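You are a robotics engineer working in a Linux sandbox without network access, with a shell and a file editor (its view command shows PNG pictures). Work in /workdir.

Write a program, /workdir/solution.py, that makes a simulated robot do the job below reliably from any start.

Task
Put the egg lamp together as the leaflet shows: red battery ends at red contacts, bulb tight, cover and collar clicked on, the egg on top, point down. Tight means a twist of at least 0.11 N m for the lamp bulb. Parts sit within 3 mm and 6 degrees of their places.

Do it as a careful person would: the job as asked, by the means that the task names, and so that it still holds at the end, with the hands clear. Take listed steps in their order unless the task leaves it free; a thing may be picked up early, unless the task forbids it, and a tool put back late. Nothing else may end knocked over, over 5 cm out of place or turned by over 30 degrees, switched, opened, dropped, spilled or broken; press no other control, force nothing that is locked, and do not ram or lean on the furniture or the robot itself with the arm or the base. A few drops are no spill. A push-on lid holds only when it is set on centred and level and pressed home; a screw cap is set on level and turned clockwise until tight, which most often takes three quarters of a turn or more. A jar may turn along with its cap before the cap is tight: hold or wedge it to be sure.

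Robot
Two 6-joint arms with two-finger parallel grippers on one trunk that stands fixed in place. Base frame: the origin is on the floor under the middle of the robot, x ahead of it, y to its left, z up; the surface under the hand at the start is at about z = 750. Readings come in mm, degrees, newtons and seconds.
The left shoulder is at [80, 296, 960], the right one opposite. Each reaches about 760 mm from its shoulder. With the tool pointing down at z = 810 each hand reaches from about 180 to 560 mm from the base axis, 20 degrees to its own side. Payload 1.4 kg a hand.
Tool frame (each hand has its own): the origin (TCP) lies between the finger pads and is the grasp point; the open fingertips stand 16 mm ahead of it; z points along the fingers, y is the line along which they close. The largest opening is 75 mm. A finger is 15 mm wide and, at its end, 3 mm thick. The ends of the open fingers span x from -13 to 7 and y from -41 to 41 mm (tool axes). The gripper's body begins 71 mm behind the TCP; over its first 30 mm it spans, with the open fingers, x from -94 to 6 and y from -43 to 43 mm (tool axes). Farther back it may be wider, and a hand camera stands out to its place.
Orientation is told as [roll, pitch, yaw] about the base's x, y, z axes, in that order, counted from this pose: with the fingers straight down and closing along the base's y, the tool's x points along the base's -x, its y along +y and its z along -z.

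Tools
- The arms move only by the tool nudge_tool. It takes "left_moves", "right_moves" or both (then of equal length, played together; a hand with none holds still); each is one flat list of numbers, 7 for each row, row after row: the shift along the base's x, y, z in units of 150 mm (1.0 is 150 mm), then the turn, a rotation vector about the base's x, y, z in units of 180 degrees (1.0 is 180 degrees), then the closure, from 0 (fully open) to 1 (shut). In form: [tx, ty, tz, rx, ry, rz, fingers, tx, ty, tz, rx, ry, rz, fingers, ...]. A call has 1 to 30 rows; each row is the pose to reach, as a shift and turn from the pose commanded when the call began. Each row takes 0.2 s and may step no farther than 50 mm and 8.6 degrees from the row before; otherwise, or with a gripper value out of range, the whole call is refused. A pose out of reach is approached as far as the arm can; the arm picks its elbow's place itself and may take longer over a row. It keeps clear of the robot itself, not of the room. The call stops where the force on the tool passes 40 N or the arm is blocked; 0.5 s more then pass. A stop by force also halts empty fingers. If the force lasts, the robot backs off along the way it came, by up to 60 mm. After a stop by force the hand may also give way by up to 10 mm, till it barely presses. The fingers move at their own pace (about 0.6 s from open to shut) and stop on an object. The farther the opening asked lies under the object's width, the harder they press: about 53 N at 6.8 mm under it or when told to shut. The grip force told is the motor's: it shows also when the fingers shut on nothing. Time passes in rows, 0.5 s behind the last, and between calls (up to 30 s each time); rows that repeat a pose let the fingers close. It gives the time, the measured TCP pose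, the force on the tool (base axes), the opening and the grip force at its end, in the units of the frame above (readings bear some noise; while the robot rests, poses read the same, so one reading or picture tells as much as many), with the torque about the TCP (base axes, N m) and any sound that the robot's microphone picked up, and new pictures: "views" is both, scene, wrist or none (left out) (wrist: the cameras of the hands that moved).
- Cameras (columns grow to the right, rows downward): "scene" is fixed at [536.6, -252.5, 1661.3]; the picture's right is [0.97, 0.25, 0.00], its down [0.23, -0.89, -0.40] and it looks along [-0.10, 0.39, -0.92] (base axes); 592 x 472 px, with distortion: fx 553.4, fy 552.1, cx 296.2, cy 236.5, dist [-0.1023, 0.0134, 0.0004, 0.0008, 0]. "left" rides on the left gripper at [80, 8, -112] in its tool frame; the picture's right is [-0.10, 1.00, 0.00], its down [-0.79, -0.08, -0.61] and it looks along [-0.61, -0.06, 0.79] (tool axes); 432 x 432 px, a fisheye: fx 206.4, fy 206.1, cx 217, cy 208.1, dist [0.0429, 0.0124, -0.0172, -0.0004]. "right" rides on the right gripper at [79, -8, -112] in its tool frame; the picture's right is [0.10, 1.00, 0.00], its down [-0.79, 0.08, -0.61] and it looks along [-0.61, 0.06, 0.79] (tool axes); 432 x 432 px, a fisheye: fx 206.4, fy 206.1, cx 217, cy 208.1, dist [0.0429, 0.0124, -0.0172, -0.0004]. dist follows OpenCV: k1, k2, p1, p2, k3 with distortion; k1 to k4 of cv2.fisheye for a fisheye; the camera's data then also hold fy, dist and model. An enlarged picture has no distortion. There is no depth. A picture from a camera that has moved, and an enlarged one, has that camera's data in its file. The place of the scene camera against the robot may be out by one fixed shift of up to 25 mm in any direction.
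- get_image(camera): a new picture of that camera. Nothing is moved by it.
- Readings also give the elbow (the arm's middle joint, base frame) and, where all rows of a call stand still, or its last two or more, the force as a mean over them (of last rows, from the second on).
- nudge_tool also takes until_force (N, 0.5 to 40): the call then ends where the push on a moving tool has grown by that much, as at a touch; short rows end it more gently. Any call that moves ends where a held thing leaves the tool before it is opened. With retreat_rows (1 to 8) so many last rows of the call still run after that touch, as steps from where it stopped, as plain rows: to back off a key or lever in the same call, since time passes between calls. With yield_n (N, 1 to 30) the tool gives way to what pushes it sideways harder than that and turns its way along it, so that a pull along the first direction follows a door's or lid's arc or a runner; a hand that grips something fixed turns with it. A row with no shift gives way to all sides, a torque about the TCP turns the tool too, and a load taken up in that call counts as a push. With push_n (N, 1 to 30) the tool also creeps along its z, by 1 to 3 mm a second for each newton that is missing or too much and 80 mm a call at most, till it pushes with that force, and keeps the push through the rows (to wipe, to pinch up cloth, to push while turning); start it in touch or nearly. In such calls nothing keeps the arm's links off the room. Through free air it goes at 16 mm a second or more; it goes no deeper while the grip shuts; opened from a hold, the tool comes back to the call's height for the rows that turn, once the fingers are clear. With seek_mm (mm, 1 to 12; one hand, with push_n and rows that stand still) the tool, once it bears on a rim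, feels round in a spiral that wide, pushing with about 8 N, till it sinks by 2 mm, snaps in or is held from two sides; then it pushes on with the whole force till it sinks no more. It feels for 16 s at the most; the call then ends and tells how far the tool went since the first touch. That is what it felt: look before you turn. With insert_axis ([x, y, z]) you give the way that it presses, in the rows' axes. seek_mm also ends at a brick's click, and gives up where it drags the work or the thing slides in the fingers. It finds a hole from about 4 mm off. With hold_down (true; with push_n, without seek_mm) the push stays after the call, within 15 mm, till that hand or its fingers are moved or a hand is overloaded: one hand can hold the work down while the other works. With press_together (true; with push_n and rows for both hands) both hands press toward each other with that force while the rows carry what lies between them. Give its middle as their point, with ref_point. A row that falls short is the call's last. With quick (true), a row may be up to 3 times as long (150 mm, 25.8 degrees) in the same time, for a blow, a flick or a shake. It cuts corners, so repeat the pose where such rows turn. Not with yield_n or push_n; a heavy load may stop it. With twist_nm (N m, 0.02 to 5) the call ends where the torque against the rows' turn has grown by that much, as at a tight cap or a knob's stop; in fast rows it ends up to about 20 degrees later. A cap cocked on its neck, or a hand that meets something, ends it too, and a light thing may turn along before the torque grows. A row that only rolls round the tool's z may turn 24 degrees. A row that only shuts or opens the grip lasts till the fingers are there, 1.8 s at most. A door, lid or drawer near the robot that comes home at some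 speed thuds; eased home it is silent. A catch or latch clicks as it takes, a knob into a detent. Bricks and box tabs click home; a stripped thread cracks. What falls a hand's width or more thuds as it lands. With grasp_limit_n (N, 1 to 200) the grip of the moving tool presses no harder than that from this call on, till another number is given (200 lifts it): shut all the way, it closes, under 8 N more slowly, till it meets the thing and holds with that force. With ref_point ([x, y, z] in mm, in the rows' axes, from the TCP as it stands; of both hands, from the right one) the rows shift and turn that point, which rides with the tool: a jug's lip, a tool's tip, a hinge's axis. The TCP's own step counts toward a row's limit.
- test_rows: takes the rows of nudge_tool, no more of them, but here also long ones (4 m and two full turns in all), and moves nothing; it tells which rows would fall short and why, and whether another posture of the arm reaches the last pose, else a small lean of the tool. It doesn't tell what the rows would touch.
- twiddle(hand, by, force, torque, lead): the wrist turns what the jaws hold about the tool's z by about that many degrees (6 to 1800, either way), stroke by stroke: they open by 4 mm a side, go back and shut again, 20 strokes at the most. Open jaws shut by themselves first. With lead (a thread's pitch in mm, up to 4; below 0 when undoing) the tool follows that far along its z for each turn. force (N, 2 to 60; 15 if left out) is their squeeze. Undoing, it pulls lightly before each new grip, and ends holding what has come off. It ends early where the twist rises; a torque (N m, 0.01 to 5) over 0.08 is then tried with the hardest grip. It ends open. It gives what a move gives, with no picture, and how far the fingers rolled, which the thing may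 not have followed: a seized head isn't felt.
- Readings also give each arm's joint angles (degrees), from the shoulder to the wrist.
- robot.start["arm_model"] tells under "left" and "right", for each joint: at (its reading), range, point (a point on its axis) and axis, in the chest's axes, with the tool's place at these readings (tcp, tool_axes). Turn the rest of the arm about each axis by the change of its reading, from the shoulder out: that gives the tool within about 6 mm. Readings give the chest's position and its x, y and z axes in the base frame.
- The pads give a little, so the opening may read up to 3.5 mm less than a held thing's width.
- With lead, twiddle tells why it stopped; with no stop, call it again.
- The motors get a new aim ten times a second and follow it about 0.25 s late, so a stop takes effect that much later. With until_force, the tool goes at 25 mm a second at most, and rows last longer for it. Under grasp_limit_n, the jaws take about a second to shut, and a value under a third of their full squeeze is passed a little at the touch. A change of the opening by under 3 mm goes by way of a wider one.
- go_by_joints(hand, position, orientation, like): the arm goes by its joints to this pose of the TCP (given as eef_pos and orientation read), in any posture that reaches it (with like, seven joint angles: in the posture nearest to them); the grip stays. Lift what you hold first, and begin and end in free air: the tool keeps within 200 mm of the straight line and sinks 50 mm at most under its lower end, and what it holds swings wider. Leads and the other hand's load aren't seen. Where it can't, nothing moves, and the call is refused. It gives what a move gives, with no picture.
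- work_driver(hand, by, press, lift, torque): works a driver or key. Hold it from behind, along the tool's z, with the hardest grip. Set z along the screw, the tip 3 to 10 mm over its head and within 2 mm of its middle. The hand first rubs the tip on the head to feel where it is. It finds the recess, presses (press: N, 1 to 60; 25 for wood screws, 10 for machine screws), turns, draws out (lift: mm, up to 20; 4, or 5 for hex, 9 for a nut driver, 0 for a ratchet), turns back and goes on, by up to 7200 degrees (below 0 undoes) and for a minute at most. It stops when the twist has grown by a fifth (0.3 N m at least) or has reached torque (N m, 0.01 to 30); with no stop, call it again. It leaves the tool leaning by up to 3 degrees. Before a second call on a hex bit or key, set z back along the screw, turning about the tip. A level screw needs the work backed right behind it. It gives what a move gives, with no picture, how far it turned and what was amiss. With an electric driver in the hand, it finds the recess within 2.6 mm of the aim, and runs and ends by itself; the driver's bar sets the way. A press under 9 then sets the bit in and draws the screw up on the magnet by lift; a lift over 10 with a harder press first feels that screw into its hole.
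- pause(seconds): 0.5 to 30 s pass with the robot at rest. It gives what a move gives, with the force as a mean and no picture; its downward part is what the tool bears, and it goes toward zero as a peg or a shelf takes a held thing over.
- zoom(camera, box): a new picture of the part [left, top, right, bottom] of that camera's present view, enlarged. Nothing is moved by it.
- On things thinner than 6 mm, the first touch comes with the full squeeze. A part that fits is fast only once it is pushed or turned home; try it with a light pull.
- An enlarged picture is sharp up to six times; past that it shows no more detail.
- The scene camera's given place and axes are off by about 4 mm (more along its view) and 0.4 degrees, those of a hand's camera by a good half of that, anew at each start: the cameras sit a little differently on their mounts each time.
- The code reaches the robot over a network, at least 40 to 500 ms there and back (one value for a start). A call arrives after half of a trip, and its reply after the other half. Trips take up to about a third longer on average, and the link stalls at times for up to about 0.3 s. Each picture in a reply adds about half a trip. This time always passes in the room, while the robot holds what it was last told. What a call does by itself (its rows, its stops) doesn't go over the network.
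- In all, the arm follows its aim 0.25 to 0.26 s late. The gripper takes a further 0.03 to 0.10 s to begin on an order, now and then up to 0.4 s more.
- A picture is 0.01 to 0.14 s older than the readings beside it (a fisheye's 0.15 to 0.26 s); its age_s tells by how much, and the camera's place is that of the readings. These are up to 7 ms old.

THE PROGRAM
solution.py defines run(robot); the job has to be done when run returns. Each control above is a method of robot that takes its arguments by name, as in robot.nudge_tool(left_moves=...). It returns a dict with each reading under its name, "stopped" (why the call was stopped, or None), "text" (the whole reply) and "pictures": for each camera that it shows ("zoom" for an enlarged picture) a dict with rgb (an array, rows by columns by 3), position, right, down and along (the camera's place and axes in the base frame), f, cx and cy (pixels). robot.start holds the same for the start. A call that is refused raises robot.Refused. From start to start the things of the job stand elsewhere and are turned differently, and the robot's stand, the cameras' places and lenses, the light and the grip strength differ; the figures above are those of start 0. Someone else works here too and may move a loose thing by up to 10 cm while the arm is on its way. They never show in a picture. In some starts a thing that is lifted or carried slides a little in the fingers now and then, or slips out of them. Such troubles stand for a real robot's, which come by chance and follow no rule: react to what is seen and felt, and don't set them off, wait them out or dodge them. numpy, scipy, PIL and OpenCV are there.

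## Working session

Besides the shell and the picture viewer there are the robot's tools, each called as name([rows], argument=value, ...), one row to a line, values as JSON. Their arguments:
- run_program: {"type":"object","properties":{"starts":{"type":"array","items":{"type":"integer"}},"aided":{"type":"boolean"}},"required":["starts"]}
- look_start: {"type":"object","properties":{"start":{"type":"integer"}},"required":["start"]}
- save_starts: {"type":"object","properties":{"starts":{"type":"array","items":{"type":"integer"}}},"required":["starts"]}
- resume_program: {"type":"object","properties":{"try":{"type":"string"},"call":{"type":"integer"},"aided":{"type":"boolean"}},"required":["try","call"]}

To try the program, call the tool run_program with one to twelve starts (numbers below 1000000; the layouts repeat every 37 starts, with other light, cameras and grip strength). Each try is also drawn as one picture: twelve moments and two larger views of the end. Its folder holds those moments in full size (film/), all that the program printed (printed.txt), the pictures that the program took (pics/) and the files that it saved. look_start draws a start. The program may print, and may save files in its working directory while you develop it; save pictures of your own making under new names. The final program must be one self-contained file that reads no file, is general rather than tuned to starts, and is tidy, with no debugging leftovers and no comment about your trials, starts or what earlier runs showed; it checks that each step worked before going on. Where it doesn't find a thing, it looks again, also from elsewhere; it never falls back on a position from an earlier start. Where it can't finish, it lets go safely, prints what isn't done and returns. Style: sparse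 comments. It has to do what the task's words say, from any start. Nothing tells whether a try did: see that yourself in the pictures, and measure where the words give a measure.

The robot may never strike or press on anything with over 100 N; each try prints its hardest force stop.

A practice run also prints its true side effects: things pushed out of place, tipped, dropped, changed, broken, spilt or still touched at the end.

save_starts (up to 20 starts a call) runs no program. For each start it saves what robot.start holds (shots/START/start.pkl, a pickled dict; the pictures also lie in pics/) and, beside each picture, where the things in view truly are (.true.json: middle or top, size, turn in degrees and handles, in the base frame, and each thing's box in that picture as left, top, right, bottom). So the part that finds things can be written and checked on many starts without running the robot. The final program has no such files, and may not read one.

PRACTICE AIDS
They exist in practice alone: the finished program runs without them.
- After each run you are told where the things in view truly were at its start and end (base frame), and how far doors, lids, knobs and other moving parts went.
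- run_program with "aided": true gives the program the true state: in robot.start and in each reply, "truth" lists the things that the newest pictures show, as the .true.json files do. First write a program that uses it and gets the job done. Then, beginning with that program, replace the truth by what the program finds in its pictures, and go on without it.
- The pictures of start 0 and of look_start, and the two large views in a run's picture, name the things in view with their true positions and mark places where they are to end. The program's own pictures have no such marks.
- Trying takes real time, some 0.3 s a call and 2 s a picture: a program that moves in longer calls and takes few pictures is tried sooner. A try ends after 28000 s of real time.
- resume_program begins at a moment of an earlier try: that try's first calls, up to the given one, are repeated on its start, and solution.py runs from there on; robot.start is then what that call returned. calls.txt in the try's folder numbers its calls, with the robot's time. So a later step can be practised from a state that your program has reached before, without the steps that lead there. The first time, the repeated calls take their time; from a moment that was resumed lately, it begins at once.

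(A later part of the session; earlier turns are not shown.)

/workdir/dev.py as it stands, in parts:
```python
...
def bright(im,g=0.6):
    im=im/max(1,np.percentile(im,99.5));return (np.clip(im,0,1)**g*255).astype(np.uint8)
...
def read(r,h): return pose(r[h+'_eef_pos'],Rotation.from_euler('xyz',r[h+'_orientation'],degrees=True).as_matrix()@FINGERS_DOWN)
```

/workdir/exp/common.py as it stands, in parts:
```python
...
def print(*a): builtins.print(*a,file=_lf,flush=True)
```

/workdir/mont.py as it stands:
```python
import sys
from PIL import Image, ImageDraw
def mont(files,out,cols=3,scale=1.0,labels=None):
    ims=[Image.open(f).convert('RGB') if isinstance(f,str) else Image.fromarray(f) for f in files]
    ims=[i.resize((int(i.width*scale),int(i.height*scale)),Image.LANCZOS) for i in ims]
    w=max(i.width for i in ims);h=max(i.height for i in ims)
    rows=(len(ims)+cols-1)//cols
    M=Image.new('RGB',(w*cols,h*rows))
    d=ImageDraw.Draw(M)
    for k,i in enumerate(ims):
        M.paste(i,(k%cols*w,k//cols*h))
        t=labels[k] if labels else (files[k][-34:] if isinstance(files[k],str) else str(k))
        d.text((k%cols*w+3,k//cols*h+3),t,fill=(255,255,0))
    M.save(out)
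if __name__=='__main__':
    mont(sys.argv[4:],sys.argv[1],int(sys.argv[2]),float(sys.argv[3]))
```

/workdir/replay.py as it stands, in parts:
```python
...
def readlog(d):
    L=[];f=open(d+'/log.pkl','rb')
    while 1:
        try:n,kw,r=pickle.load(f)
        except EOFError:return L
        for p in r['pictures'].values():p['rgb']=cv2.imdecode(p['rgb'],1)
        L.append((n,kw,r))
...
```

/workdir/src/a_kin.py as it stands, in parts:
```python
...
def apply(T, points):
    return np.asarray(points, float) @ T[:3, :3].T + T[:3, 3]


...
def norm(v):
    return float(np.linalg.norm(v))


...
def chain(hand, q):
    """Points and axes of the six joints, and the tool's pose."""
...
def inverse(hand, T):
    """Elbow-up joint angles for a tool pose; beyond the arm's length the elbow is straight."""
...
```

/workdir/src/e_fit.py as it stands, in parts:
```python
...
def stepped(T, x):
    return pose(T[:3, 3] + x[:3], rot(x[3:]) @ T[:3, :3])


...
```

```bash
cd /workdir; cat dev.py replay.py t2.py; ls runs runs/008_start0 shots/0
```

```text
import glob,json,pickle,os,sys,time
from PIL import Image
from scipy import optimize
for f in sorted(glob.glob('/workdir/src/*.py')): exec(compile(open(f).read(),f,'exec'))
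from mont import mont
np.set_printoptions(precision=2,suppress=True,linewidth=200)
def load(f):
    d=json.load(open(f[:-4]+'.json'));d['rgb']=np.array(Image.open(f).convert('RGB'));return View(d)
def truths(s):
    seen={}
    for c in('scene','left','right'):
        for t in json.load(open(f'/workdir/shots/{s}/pics/000_{c}.true.json'))['things']: seen[(t['name'],tuple(t['centre']))]=t
    return list(seen.values())
def tr(s,name): return [t for t in truths(s) if t['name'].endswith(name)]
def bright(im,g=0.6):
    im=im/max(1,np.percentile(im,99.5));return (np.clip(im,0,1)**g*255).astype(np.uint8)
def grid(im,k=2,step=20,box=None):
    x0,y0=(0,0) if box is None else box[:2]
    if box is not None: im=im[box[1]:box[3],box[0]:box[2]]
    im=cv2.resize(bright(im),None,fx=k,fy=k,interpolation=cv2.INTER_CUBIC)
    for x in range(-(x0%step),im.shape[1]//k,step):
        cv2.putText(im,str(x+x0),(x*k,26),0,0.35,(0,255,255))
        for y in range(-(y0%step),im.shape[0]//k,step): cv2.circle(im,(x*k+k//2,y*k+k//2),1,(0,255,255),-1)
    for y in range(-(y0%step),im.shape[0]//k,step): cv2.putText(im,str(y+y0),(0,y*k),0,0.35,(0,255,255))
    return im
def draw(v,items,k=2,crop=None):
    im=cv2.resize(bright(v.rgb),None,fx=k,fy=k,interpolation=cv2.INTER_CUBIC);U=[]
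    for it in items:
        sh,T=it[:2]
        P,t=outline(v,sh,T,(list(it[2]) if len(it)>2 else [])+v.screens)
        if not len(P):continue
        u,n=normals(v,T,P,t);o,w=edge_offsets(v,u,n,1.0);U.append(u)
        for p,ww in zip(u,w): cv2.circle(im,tuple(int(x) for x in((p+.5)*k-.5)*8),10,(0,255,0) if ww>.4 else(255,0,255),-1,cv2.LINE_AA,3)
    if crop and U:
        U=np.concatenate(U);c=(U.min(0)+U.max(0))/2*k;r=(U.max(0)-U.min(0)).max()/2*k*1.15
        im=cv2.resize(cv2.getRectSubPix(im,(int(2*r),int(2*r)),tuple(c)),(crop,crop),interpolation=cv2.INTER_AREA)
    return im

def rough(v,sh,T,reach=35,yaws=(0,),prior=None,top=6,tilts=((0,0),)):
    mm=norm(T[:3,3]-v.T[:3,3])/v.f[0];S=lattice(reach,max(0.8,2.5*mm))
    Ts=[pose(T[:3,3]+unit(T[:3,3]-v.T[:3,3])*dz,rot([a,b,0])@rz(y)@T[:3,:3]) for y in yaws for dz in(-16,-8,0,8,16) for a,b in tilts]
    sc=sweep(v,sh,Ts,S,2.5);o=np.argsort(-sc.max(1))[:top]
    return max((refine([v],sh,shifted(Ts[i],S[sc[i].argmax()]),spread(10,5) if prior is None else prior,sigmas=(12,8,5,3,2,1.4,1)) for i in o),key=lambda f:f.score)
import inspect
from scipy.spatial import cKDTree
def defaults(make): return {k:v.default for k,v in inspect.signature(make).parameters.items()}
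def tune(make,par,obs,fixed=(),sigmas=(4,3,2,2,1.4,1.4,1),prior=None,sd=2.0):
    free=[k for k in par if k not in fixed];par=dict(par);p0=dict(par);prior=spread(10,3) if prior is None else prior
    for sg in sigmas:
        sh=make(**par);alt=[make(**{**par,k:par[k]+.2}) for k in free];K=len(free);N=K+6*len(obs)
        H=np.zeros((N,N));g=np.zeros(N);H[:K,:K]=np.eye(K)/sd**2;g[:K]=[(p0[k]-par[k])/sd**2 for k in free];sc=[]
        for i,(v,T) in enumerate(obs):
            P,t=outline(v,sh,T,v.screens);u,n=normals(v,T,P,t);o,w=edge_offsets(v,u,n,sg);W=apply(T,P);sc.append(w.mean())
            J=np.stack([((v.project(W+.1*e)-u)*n).sum(-1)*10 for e in np.eye(3)],-1);J=np.c_[J,np.cross(W-T[:3,3],J)*math.pi/180]
            D=[]
            for a in alt:
                P2,t2=a.edges(apply(inv(T),v.T[:3,3]));u2,n2=normals(v,T,P2,t2)
                d,j=cKDTree(np.c_[P2,n2*6]).query(np.c_[P,n*6])
                x=((u2[j]-u)*unit(n+n2[j])).sum(-1)/.2;x[(d>3)|(abs(x)>2.2*np.linalg.norm(J[:,:3],axis=1))]=0;D.append(x)
            J=np.c_[np.array(D).T,J];ix=np.r_[:K,K+6*i:K+6*i+6]
            H[np.ix_(ix,ix)]+=J.T@(J*w[:,None])/4;g[ix]+=J.T@(w*o)/4;H[K+6*i:K+6*i+6,K+6*i:K+6*i+6]+=prior
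        x=np.linalg.solve(H,g)
        for k,d in zip(free,x):par[k]+=d
        for i,o in enumerate(obs):o[1]=refine([o[0]],make(**par),stepped(o[1],x[K+6*i:K+6*i+6]),prior,sigmas=(sg,)).T
    print(np.array(sc),', '.join(f'{k}={v:.2f}' for k,v in par.items()),flush=True)
    return par
def runlog(d):
    "list of (name,kw,reply,{cam:View}) with pictures attached"
    L=pickle.load(open(d+'/log.pkl','rb'));out=[]
    files={c:sorted(glob.glob(f'{d}/pics/*_{c}.png'),key=lambda f:int(f.split('/')[-1].split('_')[0])) for c in('left','right','scene','zoom')};k={c:0 for c in files}
    for n,kw,r in L:
        V={}
        for c in r['pictures']:
            V[c]=files[c][k[c]];k[c]+=1
        out.append((n,kw,r,V))
    return out
def read(r,h): return pose(r[h+'_eef_pos'],Rotation.from_euler('xyz',r[h+'_orientation'],degrees=True).as_matrix()@FINGERS_DOWN)
"""replay.py rundir [code=own|new[:exp]] [calls a-b,..]: rerun the program on logged replies, drawing fits to tmp/a.png"""
import sys,pickle,glob,copy,numpy as np,cv2
from mont import mont
def readlog(d):
    L=[];f=open(d+'/log.pkl','rb')
    while 1:
        try:n,kw,r=pickle.load(f)
        except EOFError:return L
        for p in r['pictures'].values():p['rgb']=cv2.imdecode(p['rgb'],1)
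        L.append((n,kw,r))
class Done(BaseException):pass
class Fake:
    class Refused(Exception):pass
    def __init__(s,L,last):s.L=L;s.i=0;s.start=L[0][2];s.last=last
    def __getattr__(s,name):
        def f(**kw):
            s.i+=1
            if s.i>=len(s.L) or s.i>s.last or s.L[s.i][0]!=name:raise Done(s.i,name)
            return s.L[s.i][2]
        return f
def replay(d,code='own',want=(),last=9999,out='tmp/out.txt',crop=400,tag=None):
    import dev
    ims=[];labs=[]
    def DRAW(n,t,views,st,shape,T,screens):
        if n in want and (tag is None or any(x in t for x in tag.split(','))):
            for v,(vT,sc) in list(zip(views,st))[::-1][:3]:
                v=copy.copy(v);v.T=vT;v.screens=sc;ims.append(dev.draw(v,[(shape,T,screens)],2 if v.dist is None else 4,crop));labs.append(f'{d[-8:]} {n} {t}')
    src=open(d+'/solution.py').read() if code=='own' else ''.join(open(f).read() for f in sorted(glob.glob('src/*.py'))+['exp/harness.py']+[f'exp/{e}.py' for e in code.split(':')[1:]])
    open('tmp/replayed.py','w').write(src)
    G=dict(OUT=out,DRAW=DRAW);exec(compile(src,'tmp/replayed.py','exec'),G)
    try:G['run'](Fake(readlog(d),last))
    except Done as e:print('stopped',e)
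    return G,ims,labs
if __name__=='__main__':
    want=[i for r in (sys.argv[3].split(',') if len(sys.argv)>3 else []) for i in range(int(r.split('-')[0]),int(r.split('-')[-1])+1)]
    G,ims,labs=replay(sys.argv[1],sys.argv[2] if len(sys.argv)>2 else 'own',want,max(want or [9999]),tag=sys.argv[4] if len(sys.argv)>4 else None)
    if ims:mont(ims[:20],'tmp/a.png',min(5,len(ims)),1 if len(ims)<=10 else .85,labs)
# dry run of the survey on run 007's pictures
import sys,glob,dev
from replay import *
s=sys.argv[1];L=dev.runlog(f'runs/007_start{s}')
def rep(l):
    r=dict(l[2]);r['pictures']={c:{**l[2]['pictures'][c],'rgb':dev.load(f).rgb} for c,f in l[3].items()};return r
Z=[l for l in L if 'zoom' in l[3]];Q={'scene':[L[-1]],'left':[[l for l in L if 'left' in l[3]][i] for i in(1,4,8,7)],'right':[[l for l in L if 'right' in l[3]][i] for i in(1,4,14,16)]}
class R:
    Refused=Exception;start=rep(L[0])
    def nudge_tool(s,**k):return {**L[1][2],'pictures':{}}
    def get_image(s,camera):return rep(Q[camera].pop(0))
    def zoom(s,camera,box):print(box);return rep(Z[0 if camera=='left' else 4])
G=dict(OUT='tmp/out.txt',DRAW=lambda *a:0);exec(open('solution.py').read(),G);G['run'](R())
runs:
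001_start0
003_start3
004_start0
005_start0
005_start13
005_start14
005_start3
006_start0
006_start12
006_start3
007_start0
007_start14
007_start3
008_start0
008_start1
008_start12
008_start16

runs/008_start0:
calls.txt
film
film.png
log.pkl
out.txt
pics
printed.txt
solution.py

shots/0:
pics
start.pkl
```

View /workdir/runs/008_start1/film.png

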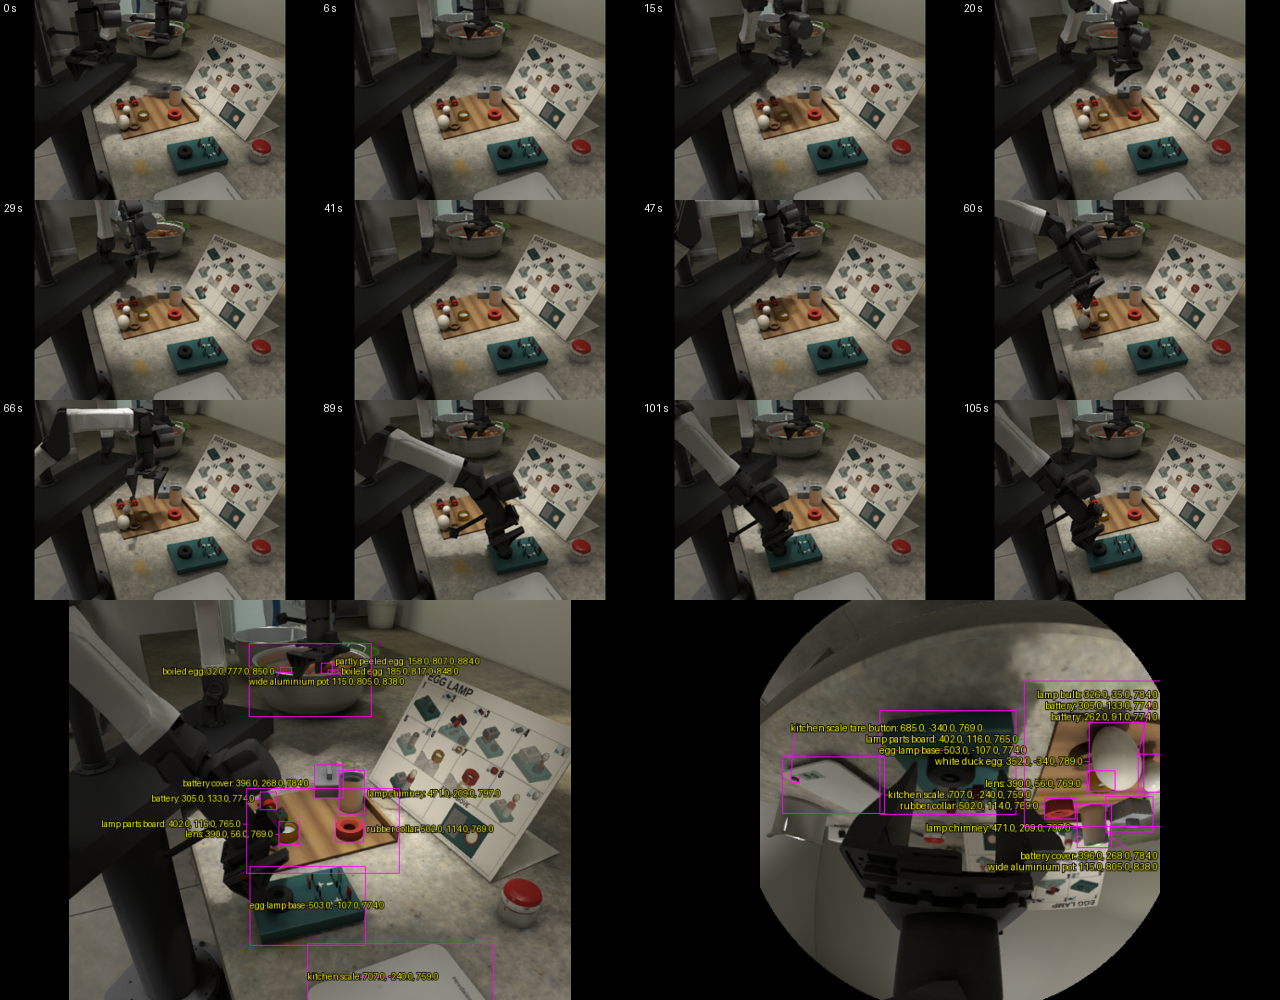

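```bash
cd /workdir && cut -c1-260 runs/008_start0/out.txt | tail -40; cat runs/008_start0/printed.txt | head -20
```

```text
   24 search battery True [0.77] d[-0.9  0.1  1.2  0.1  0.1 -3.2] |err [ 1.1 -1.1  0.2] tilt 90.1 true [302.0, 141.0, 774.0] t11 y-43.0
   24 search battery True [0.78] d[ 2.2  0.5  1.1  0.2  0.2 -3.1] |err [ 1.2 -0.8  0.1] tilt 90.2 true [261.0, 97.0, 774.0] t11 y-43.0
   24 search lens True [0.77] d[-1.7  0.3  1.2 -0.3  0.7  9. ] |err [ 0.2 -0.7  1.2] tilt 0.8 true [406.0, 205.0, 769.0] t0 y-117.0
   24 search cover True [0.78] d[-0.2 -3.5  6.2 -4.7 -5.7 -3.2] |err [-0.4 -0.6  1.2] tilt 7.3 true [325.0, 260.0, 781.0] t8 y-49.0
   24 search chimney True [0.74] d[-2.4  0.5 -1.1 -0.3  0.5  2.8] |err [ 0.5 -0.4 -1. ] tilt 0.6 true [482.0, 169.0, 797.0] t0 y32.0
   24 search egg True [0.78] d[ 0.8  2.6  0.3 -2.   1.3 -4.5] |err [ 1.1 -0.4  0.3] tilt 2.4 true [365.0, -34.0, 789.0] t0 y70.0
   24 search bulb True [0.82] d[ 0.3  0.8 -1.1 -0.7 -0.3 -4.2] |err [ 1.5 -1.3 -0.6] tilt 0.7 true [355.0, 58.0, 784.0] t0 y56.0
25 t88/165 r 16 at [612.  -14.6 814.9] q [ 29  64  60  10 104   5] lag [ 0.9 -1.7  1.9 -0.3  0.2  0.5] F [-0.5 -0.3  0.4] w 65.0 0.2  
   26 sight right base True [0.72, 0.72, 0.58] d[ 4.2  1.1 -3.2  0.1  0.1 -0.3] |err [5.2 1.8 0.5] tilt 0.0 true [619.0, -14.0, 774.0] t0 y12.0
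27 t92/172 r 9 at [640.9  -6.7 789.2] q [ 29  80  34  20 104   5] lag [-2.  -0.7 -3.1 -0.5  0.4 -0.1] F [ 3.4  1.9 -0.7] w 65.0 0.0  
   28 sight right base False [0.32, 0.3, 0.29] d[ 0.4  8.   1.7 -0.1  0.1  1.1] |err [5.2 1.8 0.5] tilt 0.0 true [619.0, -14.0, 774.0] t0 y12.0
29 t95/178 r 9 at [549.4 -51.9 914.5] q [24 53 49 49 88 22] lag [ 0.1 -0.4 -0.7 -0.2 -0.5  0. ] F [ 2.8  1.1 -0.6] w 65.0 0.0  
31 t99/185 r 12 at [538.2 -27.  915.9] q [ 31  60  34  60  92 -31] lag [ 0.4  1.   0.8  0.5 -0.  -0.2] F [0.7 0.3 0.6] w 65.0 0.1  
   33 search base True [0.45, 0.31, 0.26] d[-4.5 -3.1  7.2  0.1 -0.2 -1.5] |err [ 0.7 -1.3  0.5] tilt 0.0 true [619.0, -14.0, 774.0] t0 y12.0
Traceback (most recent call last):
  File "solution.py", line 1475, in run
    try: (globals().get('experiment') or _run)(rb)
         ~~~~~~~~~~~~~~~~~~~~~~~~~~~~~~~~~~~~~^^^^
  File "solution.py", line 1480, in experiment
    j.draw_base_near()
    ~~~~~~~~~~~~~~~~^^
  File "solution.py", line 1406, in draw_base_near
    if not self.drag_base(way, [BOSS_GRIP]):
           ~~~~~~~~~~~~~~^^^^^^^^^^^^^^^^^^
  File "solution.py", line 1376, in drag_base
    self.take(arm, base, grip, stand)
    ~~~~~~~~~^^^^^^^^^^^^^^^^^^^^^^^^
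  File "solution.py", line 1301, in take
    self.travel(arm, backed(thing.T @ stand.hold, back))
    ~~~~~~~~~~~^^^^^^^^^^^^^^^^^^^^^^^^^^^^^^^^^^^^^^^^^
  File "solution.py", line 1211, in travel
    return arm.play(self.free_way(arm, goal, 22 if arm.load else 38), rest)
           ~~~~~~~~^^^^^^^^^^^^^^^^^^^^^^^^^^^^^^^^^^^^^^^^^^^^^^^^^^^^^^^^
  File "solution.py", line 1449, in f
    r=old(*a,**k);after(r,*a,**k);return r
  File "solution.py", line 904, in play
    raise Trouble(reply["stopped"])
<run_path>.Trouble: stopped in row 9 (right hand): the force on the tool passed its limit at 40 N (the readings are from after the stop); the commanded pose is now the measured one

END 34 196
d, back))
    ~~~~~~~~~~~^^^^^^^^^^^^^^^^^^^^^^^^^^^^^^^^^^^^^^^^^
  File "solution.py", line 1211, in travel
    return arm.play(self.free_way(arm, goal, 22 if arm.load else 38), rest)
           ~~~~~~~~^^^^^^^^^^^^^^^^^^^^^^^^^^^^^^^^^^^^^^^^^^^^^^^^^^^^^^^^
  File "solution.py", line 1449, in f
    r=old(*a,**k);after(r,*a,**k);return r
  File "solution.py", line 904, in play
    raise Trouble(reply["stopped"])
<run_path>.Trouble: stopped in row 9 (right hand): the force on the tool passed its limit at 40 N (the readings are from after the stop); the commanded pose is now the measured one
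```

```bash
cd /workdir && cut -c1-260 runs/008_start1/out.txt | tail -22; ls runs/008_start0/film; cat tab.py; cat mont.py
```

```text
   24 edge [0.83] d[-0.2 -0.1 -1.5  0.   0.  -0.6] -45.044980871206384 152.2206191892647
   24 search scale True [0.91] d[ 3.   2.1 -0.4 -0.  -0.3 -0.4] |err [-1.3 -0.3  0. ] tilt 0.0 true [707.0, -240.0, 759.0] t0 y-45.0
   24 search collar True [0.83] d[ 0.6 -1.8 -0.1 -0.4  1.  -4. ] |err [ 0.6  0.1 -0.1] tilt 1.0 true [502.0, 114.0, 769.0] t0 y169.0
   24 search battery True [0.77] d[-0.4  0.8  1.1  0.2  0.1 -5.6] |err [ 0.6 -0.1  0.1] tilt 90.2 true [305.0, 133.0, 774.0] t11 y-46.0
   24 search battery True [0.74] d[ 0.5 -0.8  1.2  0.1  0.1 -5.6] |err [0.5 0.3 0.2] tilt 90.2 true [262.0, 91.0, 774.0] t11 y-46.0
   24 search lens True [0.74] d[  0.6   0.1   1.2   0.   -0.5 -11.6] |err [0.6 0.1 1.2] tilt 0.5 true [390.0, 56.0, 769.0] t0 y121.0
   24 search cover True [0.69, 0.69, 0.69] d[  4.9 -13.3   2.3   1.1   0.3  -5.8] |err [ 1.  -0.3  0.6] tilt 1.1 true [396.0, 268.0, 784.0] t0 y-156.0
   24 search chimney True [0.73] d[-0.1 -1.9 -1.6 -0.5  0.5  4.3] |err [ 0.9  0.1 -1.6] tilt 0.7 true [471.0, 209.0, 797.0] t0 y-40.0
   24 search egg True [0.8] d[ 0.3  0.4  0.4 -2.9  1.2  0.2] |err [0.2 0.4 0.4] tilt 3.1 true [352.0, -34.0, 789.0] t0 y100.0
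   24 search bulb True [0.82] d[ 0.8 -0.4 -0.6 -0.8  0.2  6.7] |err [ 0.7  0.7 -0.1] tilt 0.9 true [326.0, 35.0, 784.0] t0 y-46.0
25 t89/165 r 13 at [ 567.9 -111.4  823.6] q [21 56 59 34 88 -4] lag [-0.9 -1.1  1.1 -0.4  0.   0.1] F [ 0.4 -1.3  0.5] w 64.8 0.0  
   26 sight right base True [0.77] d[ 0.2  1.9  1.3  0.   0.1 -0.3] |err [0.7 0.7 0.5] tilt 0.0 true [642.0, -62.0, 774.0] t0 y-142.0
27 t92/171 r 7 at [ 583.1 -101.9  797. ] q [21 63 52 34 88 -3] lag [ 0.7  0.1  1.6  0.  -0.2  0.2] F [-2.9 -1.1 -0.7] w 64.8 0.0  
   28 sight right base True [0.77] d[-0.4  0.6  0.3  0.   0.1  0.1] |err [0.4 1.1 0.5] tilt 0.0 true [642.0, -62.0, 774.0] t0 y-142.0
29 t94/175 r 1 at [ 581.8 -102.2  794.8] q [21 63 52 34 88 -3] lag [-0.2 -0.6 -0.5 -0.2 -0.1  0. ] F [1.  0.7 3.5] w 64.8 0.0  
30 t96/178 r 1 at [ 581.7 -102.   795. ] q [21 63 53 33 88 -3] lag [-0.3 -0.4 -0.4 -0.1 -0.5 -0.3] F [1.6 0.9 2.2] w 46.3 51.2 {'grasp_limit_n': 200} 
31 t101/191 r 20 at [ 441.2 -148.4  796.7] q [ 22  31 114   2  89   0] lag [13.1  2.5  1.6  1.2 -2.6 -2.1] F [5.8 1.2 0.2] w 45.5 47.2  
32 t102/194 r 1 at [ 434.9 -149.9  795.9] q [ 22  30 115   3  89  -1] lag [-6.3 -1.6 -0.9 -0.4  0.8  0.9] F [3.1 1.1 1.8] w 65.1 0.0  
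33 t104/197 r 6 at [ 411.9 -158.4  818.5] q [ 23  24 118   8  89  -1] lag [-13.9  -2.8  -4.8  -1.2   2.5   1.1] F [ 1.4  1.2 -0.5] w 65.1 0.1  
   34 sight right base True [0.76] d[-1.6  1.5  1.2 -0.2  0.2  4.5] |err [0.9 1.1 0.5] tilt 0.0 true [503.0, -107.0, 774.0] t0 y-139.0
base |err [0.9 1.1 0.5] tilt 0.0 true [503.0, -107.0, 774.0] t0 y-139.0 419.4961995043339
END 34 200
00_0s.png
01_6s.png
02_13s.png
03_19s.png
04_33s.png
05_39s.png
06_50s.png
07_59s.png
08_88s.png
09_95s.png
10_105s.png
11_105s.png
import json,pickle,glob,numpy as np,collections,sys
D=collections.defaultdict(list)
for s in range(37):
    try: st=pickle.load(open(f'shots/{s}/start.pkl','rb'))
    except: continue
    seen={}
    for c in('scene','left','right'):
        for t in json.load(open(f'shots/{s}/pics/000_{c}.true.json'))['things']:
            seen[(t['name'],tuple(t['centre']))]=t
    for t in seen.values(): D[t['name']].append((s,t))
    p=st['pictures']['scene']
    print(s,p['position'],p['along'],p['f'],p['rgb'].shape,st['left_eef_pos'],st['right_eef_pos'],st['chest position'],st['pictures']['left']['f'],st['pictures']['left']['rgb'].shape,st['pictures']['left'].get('model'))
for n,l in D.items():
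    print(n)
    print('; '.join(f"{s}:{[int(x) for x in t['centre']]} {'' if t['size']==l[0][1]['size'] else t['size']} y{int(t['yaw'])} t{t['tilt']}" for s,t in l))
import sys
from PIL import Image, ImageDraw
def mont(files,out,cols=3,scale=1.0,labels=None):
    ims=[Image.open(f).convert('RGB') if isinstance(f,str) else Image.fromarray(f) for f in files]
    ims=[i.resize((int(i.width*scale),int(i.height*scale)),Image.LANCZOS) for i in ims]
    w=max(i.width for i in ims);h=max(i.height for i in ims)
    rows=(len(ims)+cols-1)//cols
    M=Image.new('RGB',(w*cols,h*rows))
    d=ImageDraw.Draw(M)
    for k,i in enumerate(ims):
        M.paste(i,(k%cols*w,k//cols*h))
        t=labels[k] if labels else (files[k][-34:] if isinstance(files[k],str) else str(k))
        d.text((k%cols*w+3,k//cols*h+3),t,fill=(255,255,0))
    M.save(out)
if __name__=='__main__':
    mont(sys.argv[4:],sys.argv[1],int(sys.argv[2]),float(sys.argv[3]))
```

```bash
cd /workdir && cat > tmp/q1.py <<'E'
import sys;sys.path.insert(0,'/workdir')
from dev import *
from replay import readlog
L=readlog('runs/008_start0')
for i in (31,34):
    r=L[i][2];print(i,r['right_eef_pos'],r['right_orientation'],r['right_joint angles'],r['right_wrist_force'],r['right_wrist_torque'])
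print(L[34][2]['text'])
C=read(L[31][2],'right')
for row in np.array(L[34][1]['right_moves']).reshape(-1,7):
    T=stepped(C,row[:6]*np.repeat([150,180],3));print(T[:3,3],inverse('right',T).round(),apply(T,(80,-8,-112)))
for i in (25,27):
    T=read(L[i][2],'right');print(T[:3,3],inverse('right',T).round(),apply(T,(80,-8,-112)))
E
python3 tmp/q1.py; python3 mont.py tmp/a.png 2 1.0 runs/008_start0/film/08_88s.png runs/008_start0/film/10_105s.png
```

```text
31 [563.6, -31.4, 906.2] [-16.4, -21.4, 65.0] [31.0, 59.7, 0.0, 34.1, 59.6, 92.3, -31.4] [0.7, 0.3, 0.6] [0.0, 0.02, -0.01]
34 [627.2, -17.3, 808.3] [-11.2, -46.1, 29.8] [29.3, 62.0, 0.0, 60.2, 11.6, 100.9, -0.3] [-1.4, -1.0, 0.6] [-0.01, 0.02, 0.03]
clock: 105.1
left_eef_pos: [260.6, 455.3, 978.8]
left_orientation: [3.9, -3.4, -20.3]
left_wrist_force: [0.2, 0.2, -0.4]
left_wrist_torque: [0.01, 0.0, -0.02]
left_width: 75.3
left_gripper_force: 0.1
left_joint angles: [-30.2, -3.1, 0.0, 107.5, 70.4, 89.9, -50.3]
left_elbow: [64.7, 304.3, 1223.7]
right_eef_pos: [627.2, -17.3, 808.3]
right_orientation: [-11.2, -46.1, 29.8]
right_wrist_force: [-1.4, -1.0, 0.6]
right_wrist_torque: [-0.01, 0.02, 0.03]
right_width: 65.0
right_gripper_force: 0.0
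right_joint angles: [29.3, 62.0, 0.0, 60.2, 11.6, 100.9, -0.3]
right_elbow: [282.8, -175.4, 1081.5]
right joints allow a turn about the tool's z of: [120.0, -120.0]
chest position: [0.1, 0.0, 960.1]
chest axes: [[1.0, 0.0, 0.0], [0.0, 1.0, 0.0], [0.0, 0.0, 1.0]]
stops so far: 1, the hardest at 40 N
stopped in row 9 (right hand): the force on the tool passed its limit at 40 N (the readings are from after the stop); the commanded pose is now the measured one
[563.6 -31.4 906.2] [ 31.  60.  34.  60.  92. -31.] [ 493.5  -125.06  979.15]
[577.16 -27.35 888.49] [ 31.  60.  38.  52.  94. -26.] [ 495.62 -117.06  954.15]
[589.48 -24.   871.17] [ 30.  60.  42.  44.  95. -21.] [ 497.34 -108.78  928.9 ]
[600.52 -21.39 854.38] [ 30.  61.  47.  37.  96. -16.] [ 498.77 -100.27  903.7 ]
[610.29 -19.53 838.3 ] [ 30.  61.  51.  29.  98. -11.] [499.97 -91.59 878.86]
[618.76 -18.44 823.07] [30. 62. 55. 22. 99. -6.] [501.02 -82.84 854.69]
[625.92 -18.16 808.87] [ 29.  62.  59.  14. 101.  -1.] [501.96 -74.1  831.53]
[631.75 -18.69 795.84] [ 29.  63.  62.   7. 102.   4.] [502.8  -65.49 809.68]
[631.75 -18.69 795.84] [ 29.  63.  62.   7. 102.   4.] [502.8  -65.49 809.68]
[631.75 -18.69 795.84] [ 29.  63.  62.   7. 102.   4.] [502.8  -65.49 809.68]
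[631.75 -18.69 795.84] [ 29.  63.  62.   7. 102.   4.] [502.8  -65.49 809.68]
[631.75 -18.69 795.84] [ 29.  63.  62.   7. 102.   4.] [502.8  -65.49 809.68]
[631.75 -18.69 795.84] [ 29.  63.  62.   7. 102.   4.] [502.8  -65.49 809.68]
[632.9 -19.5 799. ] [ 29.  64.  60.  10. 104.   5.] [502.99 -62.92 814.7 ]
[665.2  -9.3 770.9] [ 29.  80.  34.  20. 104.   5.] [534.39 -49.84 786.82]
```

View /workdir/tmp/a.png

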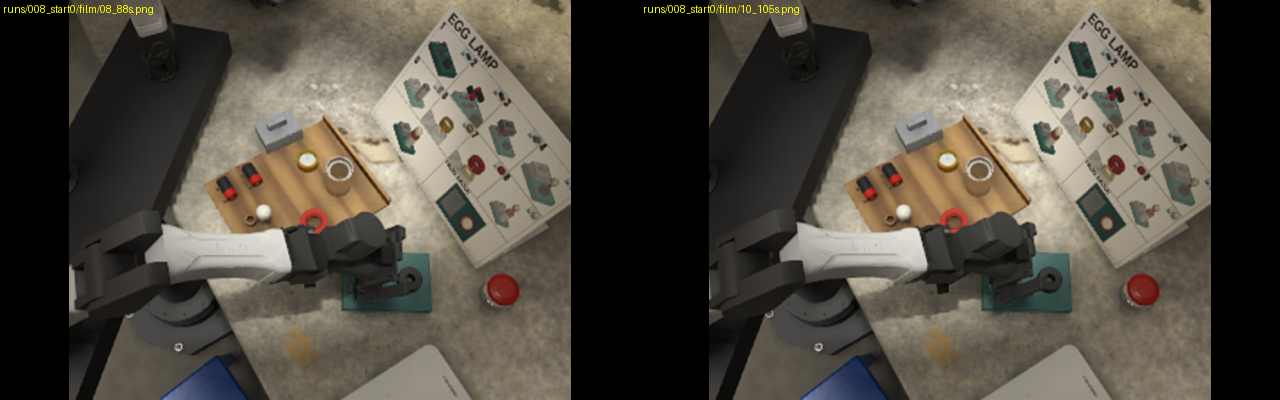

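```bash
cd /workdir && ls runs/008_start1/pics runs/008_start16/pics | tr '\n' ' '; python3 - <<'E'
from dev import *
from replay import readlog
ims=[]
for s,i in ((1,26),(0,26),(12,26)):
    L=readlog(f'runs/008_start{s}');ims.append(bright(L[i][2]['pictures']['zoom']['rgb']))
mont(ims,'tmp/a.png',3,1.2)
E
```

```text
runs/008_start1/pics: 000_left.json 000_left.png 000_right.json 000_right.png 000_scene.json 000_scene.png 004_scene.json 004_scene.png 007_left.json 007_left.png 008_zoom.json 008_zoom.png 010_left.json 010_left.png 011_zoom.json 011_zoom.png 015_left.json 015_left.png 018_left.json 018_left.png 023_right.json 023_right.png 024_zoom.json 024_zoom.png 026_right.json 026_right.png 027_zoom.json 027_zoom.png 031_right.json 031_right.png 034_right.json 034_right.png 037_zoom.json 037_zoom.png 039_zoom.json 039_zoom.png 047_right.json 047_right.png  runs/008_start16/pics: 000_left.json 000_left.png 000_right.json 000_right.png 000_scene.json 000_scene.png 004_scene.json 004_scene.png 007_left.json 007_left.png 008_zoom.json 008_zoom.png 010_left.json 010_left.png 011_zoom.json 011_zoom.png 014_left.json 014_left.png 017_left.json 017_left.png 022_right.json 022_right.png 023_zoom.json 023_zoom.png 025_right.json 025_right.png 026_zoom.json 026_zoom.png 029_right.json 029_right.png 032_right.json 032_right.png 035_zoom.json 035_zoom.png 037_zoom.json 037_zoom.png 047_right.json 047_right.png 050_zoom.json 050_zoom.png 052_zoom.json 052_zoom.png 062_right.json 062_right.png 065_zoom.json 065_zoom.png 067_zoom.json 067_zoom.png 076_right.json 076_right.png 078_zoom.json 078_zoom.png 080_zoom.json 080_zoom.png 089_right.json 089_right.png 091_zoom.json 091_zoom.png 094_zoom.json 094_zoom.png 103_right.json 103_right.png 105_zoom.json 105_zoom.png 108_zoom.json 108_zoom.png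 115_right.json 115_right.png 
```

View /workdir/tmp/a.png

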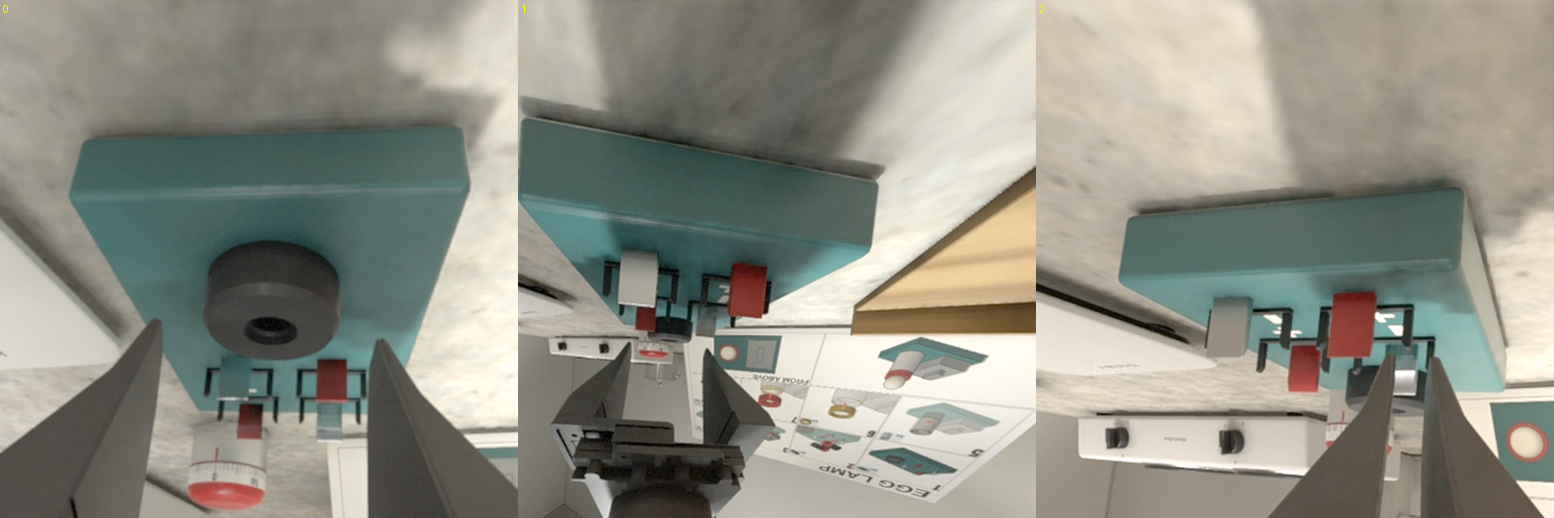

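```bash
cd /workdir && cat > tmp/q2.py <<'E'
import sys;sys.path.insert(0,'/workdir')
from dev import *
from replay import readlog
for s in (1,16,12):
    L=readlog(f'runs/008_start{s}');C=read(L[0][2],'right')
    for i,(n,kw,r) in enumerate(L):
        if 'right_moves' not in kw: continue
        rows=np.array(kw['right_moves']).reshape(-1,7);C=stepped(C,rows[-1,:6]*np.repeat([150,180],3))
        T=read(r,'right');q=inverse('right',T);P,A,_=chain('right',q)
        F=np.array(r['right_wrist_force']);M=np.array(r['right_wrist_torque'])
        tau=(np.cross(A,T[:3,3]-P)@F)/1000+A@M
        if norm(F)>4 or (s==1 and i>24): print(s,i,len(rows),'dq',q-inverse('right',C),'tau',tau,'F',F)
E
python3 tmp/q2.py
```

```text
1 25 16 dq [ 0.03 -0.24  0.12  0.31  0.29 -0.21] tau [-0.77 -0.25 -0.12 -0.01  0.26 -0.08] F [ 0.4 -1.3  0.5]
1 27 10 dq [-0.03 -0.09 -0.15  0.08 -0.09 -0.18] tau [0.01 0.88 1.09 0.76 0.02 0.01] F [-2.9 -1.1 -0.7]
1 29 4 dq [-0.01  0.01 -0.35  0.13 -0.01 -0.37] tau [ 0.2  -2.16 -1.47 -0.55 -0.02 -0.06] F [1.  0.7 3.5]
1 30 4 dq [ 0.06 -0.51  0.79 -0.9   0.26 -0.04] tau [ 0.17 -1.59 -1.3  -0.66 -0.17  0.05] F [1.6 0.9 2.2]
1 31 22 dq [-0.21  0.55 -0.61 -3.04  0.72  1.37] tau [-0.8  -1.29 -2.59 -1.59  0.2   0.3 ] F [5.8 1.2 0.2]
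1 32 3 dq [-0.19 -0.01  0.16 -2.34  0.25  0.63] tau [-0.12 -1.3  -1.81 -0.93  0.04  0.03] F [3.1 1.1 1.8]
1 33 8 dq [ 0.1   0.12  0.23 -0.65  0.38  0.6 ] tau [ 0.21 -0.11 -0.59 -0.42 -0.06  0.03] F [ 1.4  1.2 -0.5]
16 32 30 dq [ 0.29  0.45 -0.65 -2.48 -1.45  0.64] tau [ 1.22 -0.62 -1.92 -1.16 -0.3  -0.05] F [ 5.5  5.9 -0.4]
16 33 1 dq [ 0.28  0.43 -0.6  -2.5  -1.45  0.63] tau [ 1.64  0.48 -1.02 -0.82 -0.33  0.02] F [ 4.2  6.1 -2.3]
16 39 9 dq [-0.1  -0.75  0.66  0.28 -0.39 -0.13] tau [ 0.26 -1.44 -0.02  0.83  0.02  0.07] F [-3.3 -1.3  4.2]
16 41 7 dq [-0.24 -0.7   0.49  2.44 -0.08 -0.47] tau [-0.28 -3.45 -1.59  0.25 -0.11 -0.05] F [-0.3 -1.   7.6]
16 42 6 dq [-0.16 -0.66  0.43  3.87  0.27 -0.67] tau [-0.92 -3.47 -1.19  0.73  0.06 -0.12] F [-1.3 -3.2  8.3]
16 43 5 dq [-0.16 -0.63  0.36  3.84  0.21 -0.85] tau [-1.21 -3.04 -0.98  0.72  0.19 -0.2 ] F [-0.9 -3.7  7.4]
16 44 4 dq [-0.14 -0.23 -0.4   3.81  0.13 -0.63] tau [-0.05 -2.88 -1.29  0.23  0.12 -0.01] F [-0.8 -0.6  6.3]
16 45 22 dq [ 0.29 -0.28 -0.01  0.05  0.07  0.91] tau [ 1.86 -2.09 -1.65 -0.61  0.05  0.15] F [0.  4.7 3.6]
16 56 22 dq [ 0.33 -0.2   0.32 -3.29 -0.08  0.91] tau [ 1.71 -1.18 -2.   -1.55 -0.1   0.12] F [3.2 6.2 0.2]
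16 57 3 dq [ 0.07 -0.5   0.76 -2.77 -0.83  0.27] tau [ 0.47 -2.13 -1.89 -0.89 -0.06 -0.05] F [2.3 2.4 3.2]
16 67 22 dq [ 0.41 -0.25  0.45 -2.81 -0.21  0.26] tau [ 2.21 -0.81 -1.48 -1.13 -0.01 -0.03] F [1.7 6.2 0.1]
16 68 3 dq [ 0.21 -0.26  0.28 -2.07 -1.    0.15] tau [ 1.2  -2.12 -2.   -1.02 -0.32  0.08] F [1.9 4.  3. ]
16 79 22 dq [ 0.48 -0.46  0.85 -3.37 -0.25 -0.93] tau [ 2.66 -0.52 -1.41 -1.09 -0.21 -0.2 ] F [ 2.2  7.  -0.3]
16 89 22 dq [ 0.55  0.06 -0.27 -1.87 -0.53 -0.64] tau [ 2.53 -0.65 -1.27 -0.88 -0.1  -0.19] F [1.6 6.4 0.3]
12 30 4 dq [ 0.08  0.03 -0.81 -0.01  0.08  0.24] tau [ 0.67 -2.49 -1.53 -0.54 -0.1   0.05] F [-0.4  1.   4. ]
12 31 4 dq [-0.02 -0.4   0.37 -1.86  0.04  0.32] tau [ 0.35 -1.96 -1.79 -1.01 -0.07  0.03] F [3.  2.1 2.2]
12 33 12 dq [-0.15  0.3  -0.46 -3.41 -0.15 -0.5 ] tau [-0.65 -0.74 -2.25 -1.45  0.12 -0.09] F [ 7.6  2.4 -1.1]
12 44 9 dq [ 0.08 -0.83 -0.06  1.63 -0.08  0.19] tau [-0.07 -4.25 -1.39  0.74  0.05 -0.06] F [-4.7 -2.5  9.5]
12 46 8 dq [ 0.12 -0.68 -0.94  5.22 -0.59  0.05] tau [ 0.68 -6.32 -2.27  0.86 -0.14  0.02] F [-6.6 -1.9 13.8]
12 47 6 dq [ 0.14 -0.66 -0.9   5.26 -0.54  0.  ] tau [ 0.66 -6.22 -2.12  0.88 -0.06  0.01] F [-7.4 -2.3 13.6]
12 48 4 dq [ 0.17 -0.42 -1.14  5.37 -0.46  0.01] tau [ 0.88 -4.8  -0.95  1.46 -0.15 -0.01] F [-9.4 -2.9 11.6]
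12 49 4 dq [ 0.15 -0.68 -0.72  5.12 -0.39 -0.09] tau [ 0.84 -5.48 -1.13  1.55 -0.1  -0.12] F [-10.5  -3.7  13. ]
12 50 11 dq [-0.11  0.29 -0.17 -4.41  0.66 -0.69] tau [ 0.07 -0.93 -1.93 -1.3   0.14 -0.07] F [ 4.9  2.5 -0.2]
12 56 13 dq [-0.   -0.77  0.47 -0.13  0.08  0.12] tau [ 0.3  -2.23 -0.5   0.52 -0.11  0.05] F [-4.8 -2.   5.1]
12 59 4 dq [ 0.06  0.06 -1.17  0.56  0.06  0.26] tau [ 0.48 -2.46 -1.25 -0.27 -0.07  0.01] F [-1.7  0.   4.3]
12 61 4 dq [ 0.   -0.24 -0.11 -1.37  0.11  0.36] tau [ 0.71 -2.81 -1.81 -0.75 -0.    0.02] F [-0.1  1.4  4.2]
12 68 10 dq [-0.07 -1.05  0.72  0.63 -0.   -0.18] tau [ 0.07 -2.96 -0.67  0.84  0.13 -0.01] F [-5.2 -1.9  7. ]
12 70 6 dq [-0.27 -0.77 -0.03  2.1  -0.45 -0.9 ] tau [-0.79 -2.81 -0.82  0.6   0.03 -0.09] F [-3.3 -3.1  6.4]
12 71 4 dq [-0.17 -0.51 -0.49  2.11 -0.17 -0.56] tau [-0.7  -1.57 -0.47  0.27  0.15 -0.08] F [-1.9 -2.2  3.4]
12 72 4 dq [-0.08 -1.07  0.89  0.41  0.07 -0.29] tau [-0.45 -4.05 -2.35 -0.55  0.14 -0.02] F [ 0.5 -0.6  7.2]
12 73 4 dq [ 0.04 -0.33 -0.52  1.09  0.08 -0.27] tau [-0.76 -2.53 -0.36  0.86  0.04 -0.06] F [-5.4 -3.9  6.1]
12 74 22 dq [ 0.23 -0.07  0.16 -3.84 -0.89  1.71] tau [ 0.84 -1.02 -1.76 -1.26 -0.13  0.2 ] F [3.6 3.9 0.1]
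12 80 10 dq [ 0.07 -0.32 -0.5   1.44 -0.11  0.21] tau [ 0.13 -1.68 -0.19  0.82  0.06 -0.03] F [-3.3 -1.   4.6]
12 82 8 dq [-0.04 -0.67 -0.17  4.25 -1.25 -0.71] tau [-0.53 -4.9  -2.14  0.36 -0.13 -0.12] F [-1.8 -2.1 10.4]
12 83 7 dq [ 0.01 -0.65 -0.38  4.89 -1.24 -1.26] tau [-0.8  -5.33 -2.42  0.23 -0.02 -0.16] F [-1.6 -2.6 11. ]
12 84 4 dq [-0.1  -0.5  -0.55  4.87 -1.27 -1.55] tau [-0.27 -4.65 -1.74  0.64 -0.14 -0.21] F [-3.5 -2.4 10.2]
12 85 4 dq [-0.04 -0.21 -1.06  4.61 -0.85 -0.62] tau [ 0.13 -3.25 -0.44  1.36 -0.25 -0.14] F [-6.8 -2.8  8.3]
12 86 22 dq [-0.15 -2.34  3.79 -8.32  2.24 14.32] tau [-1.04 -1.56 -0.7   0.16  0.16  0.38] F [ 1.8 -0.9  3.6]
```

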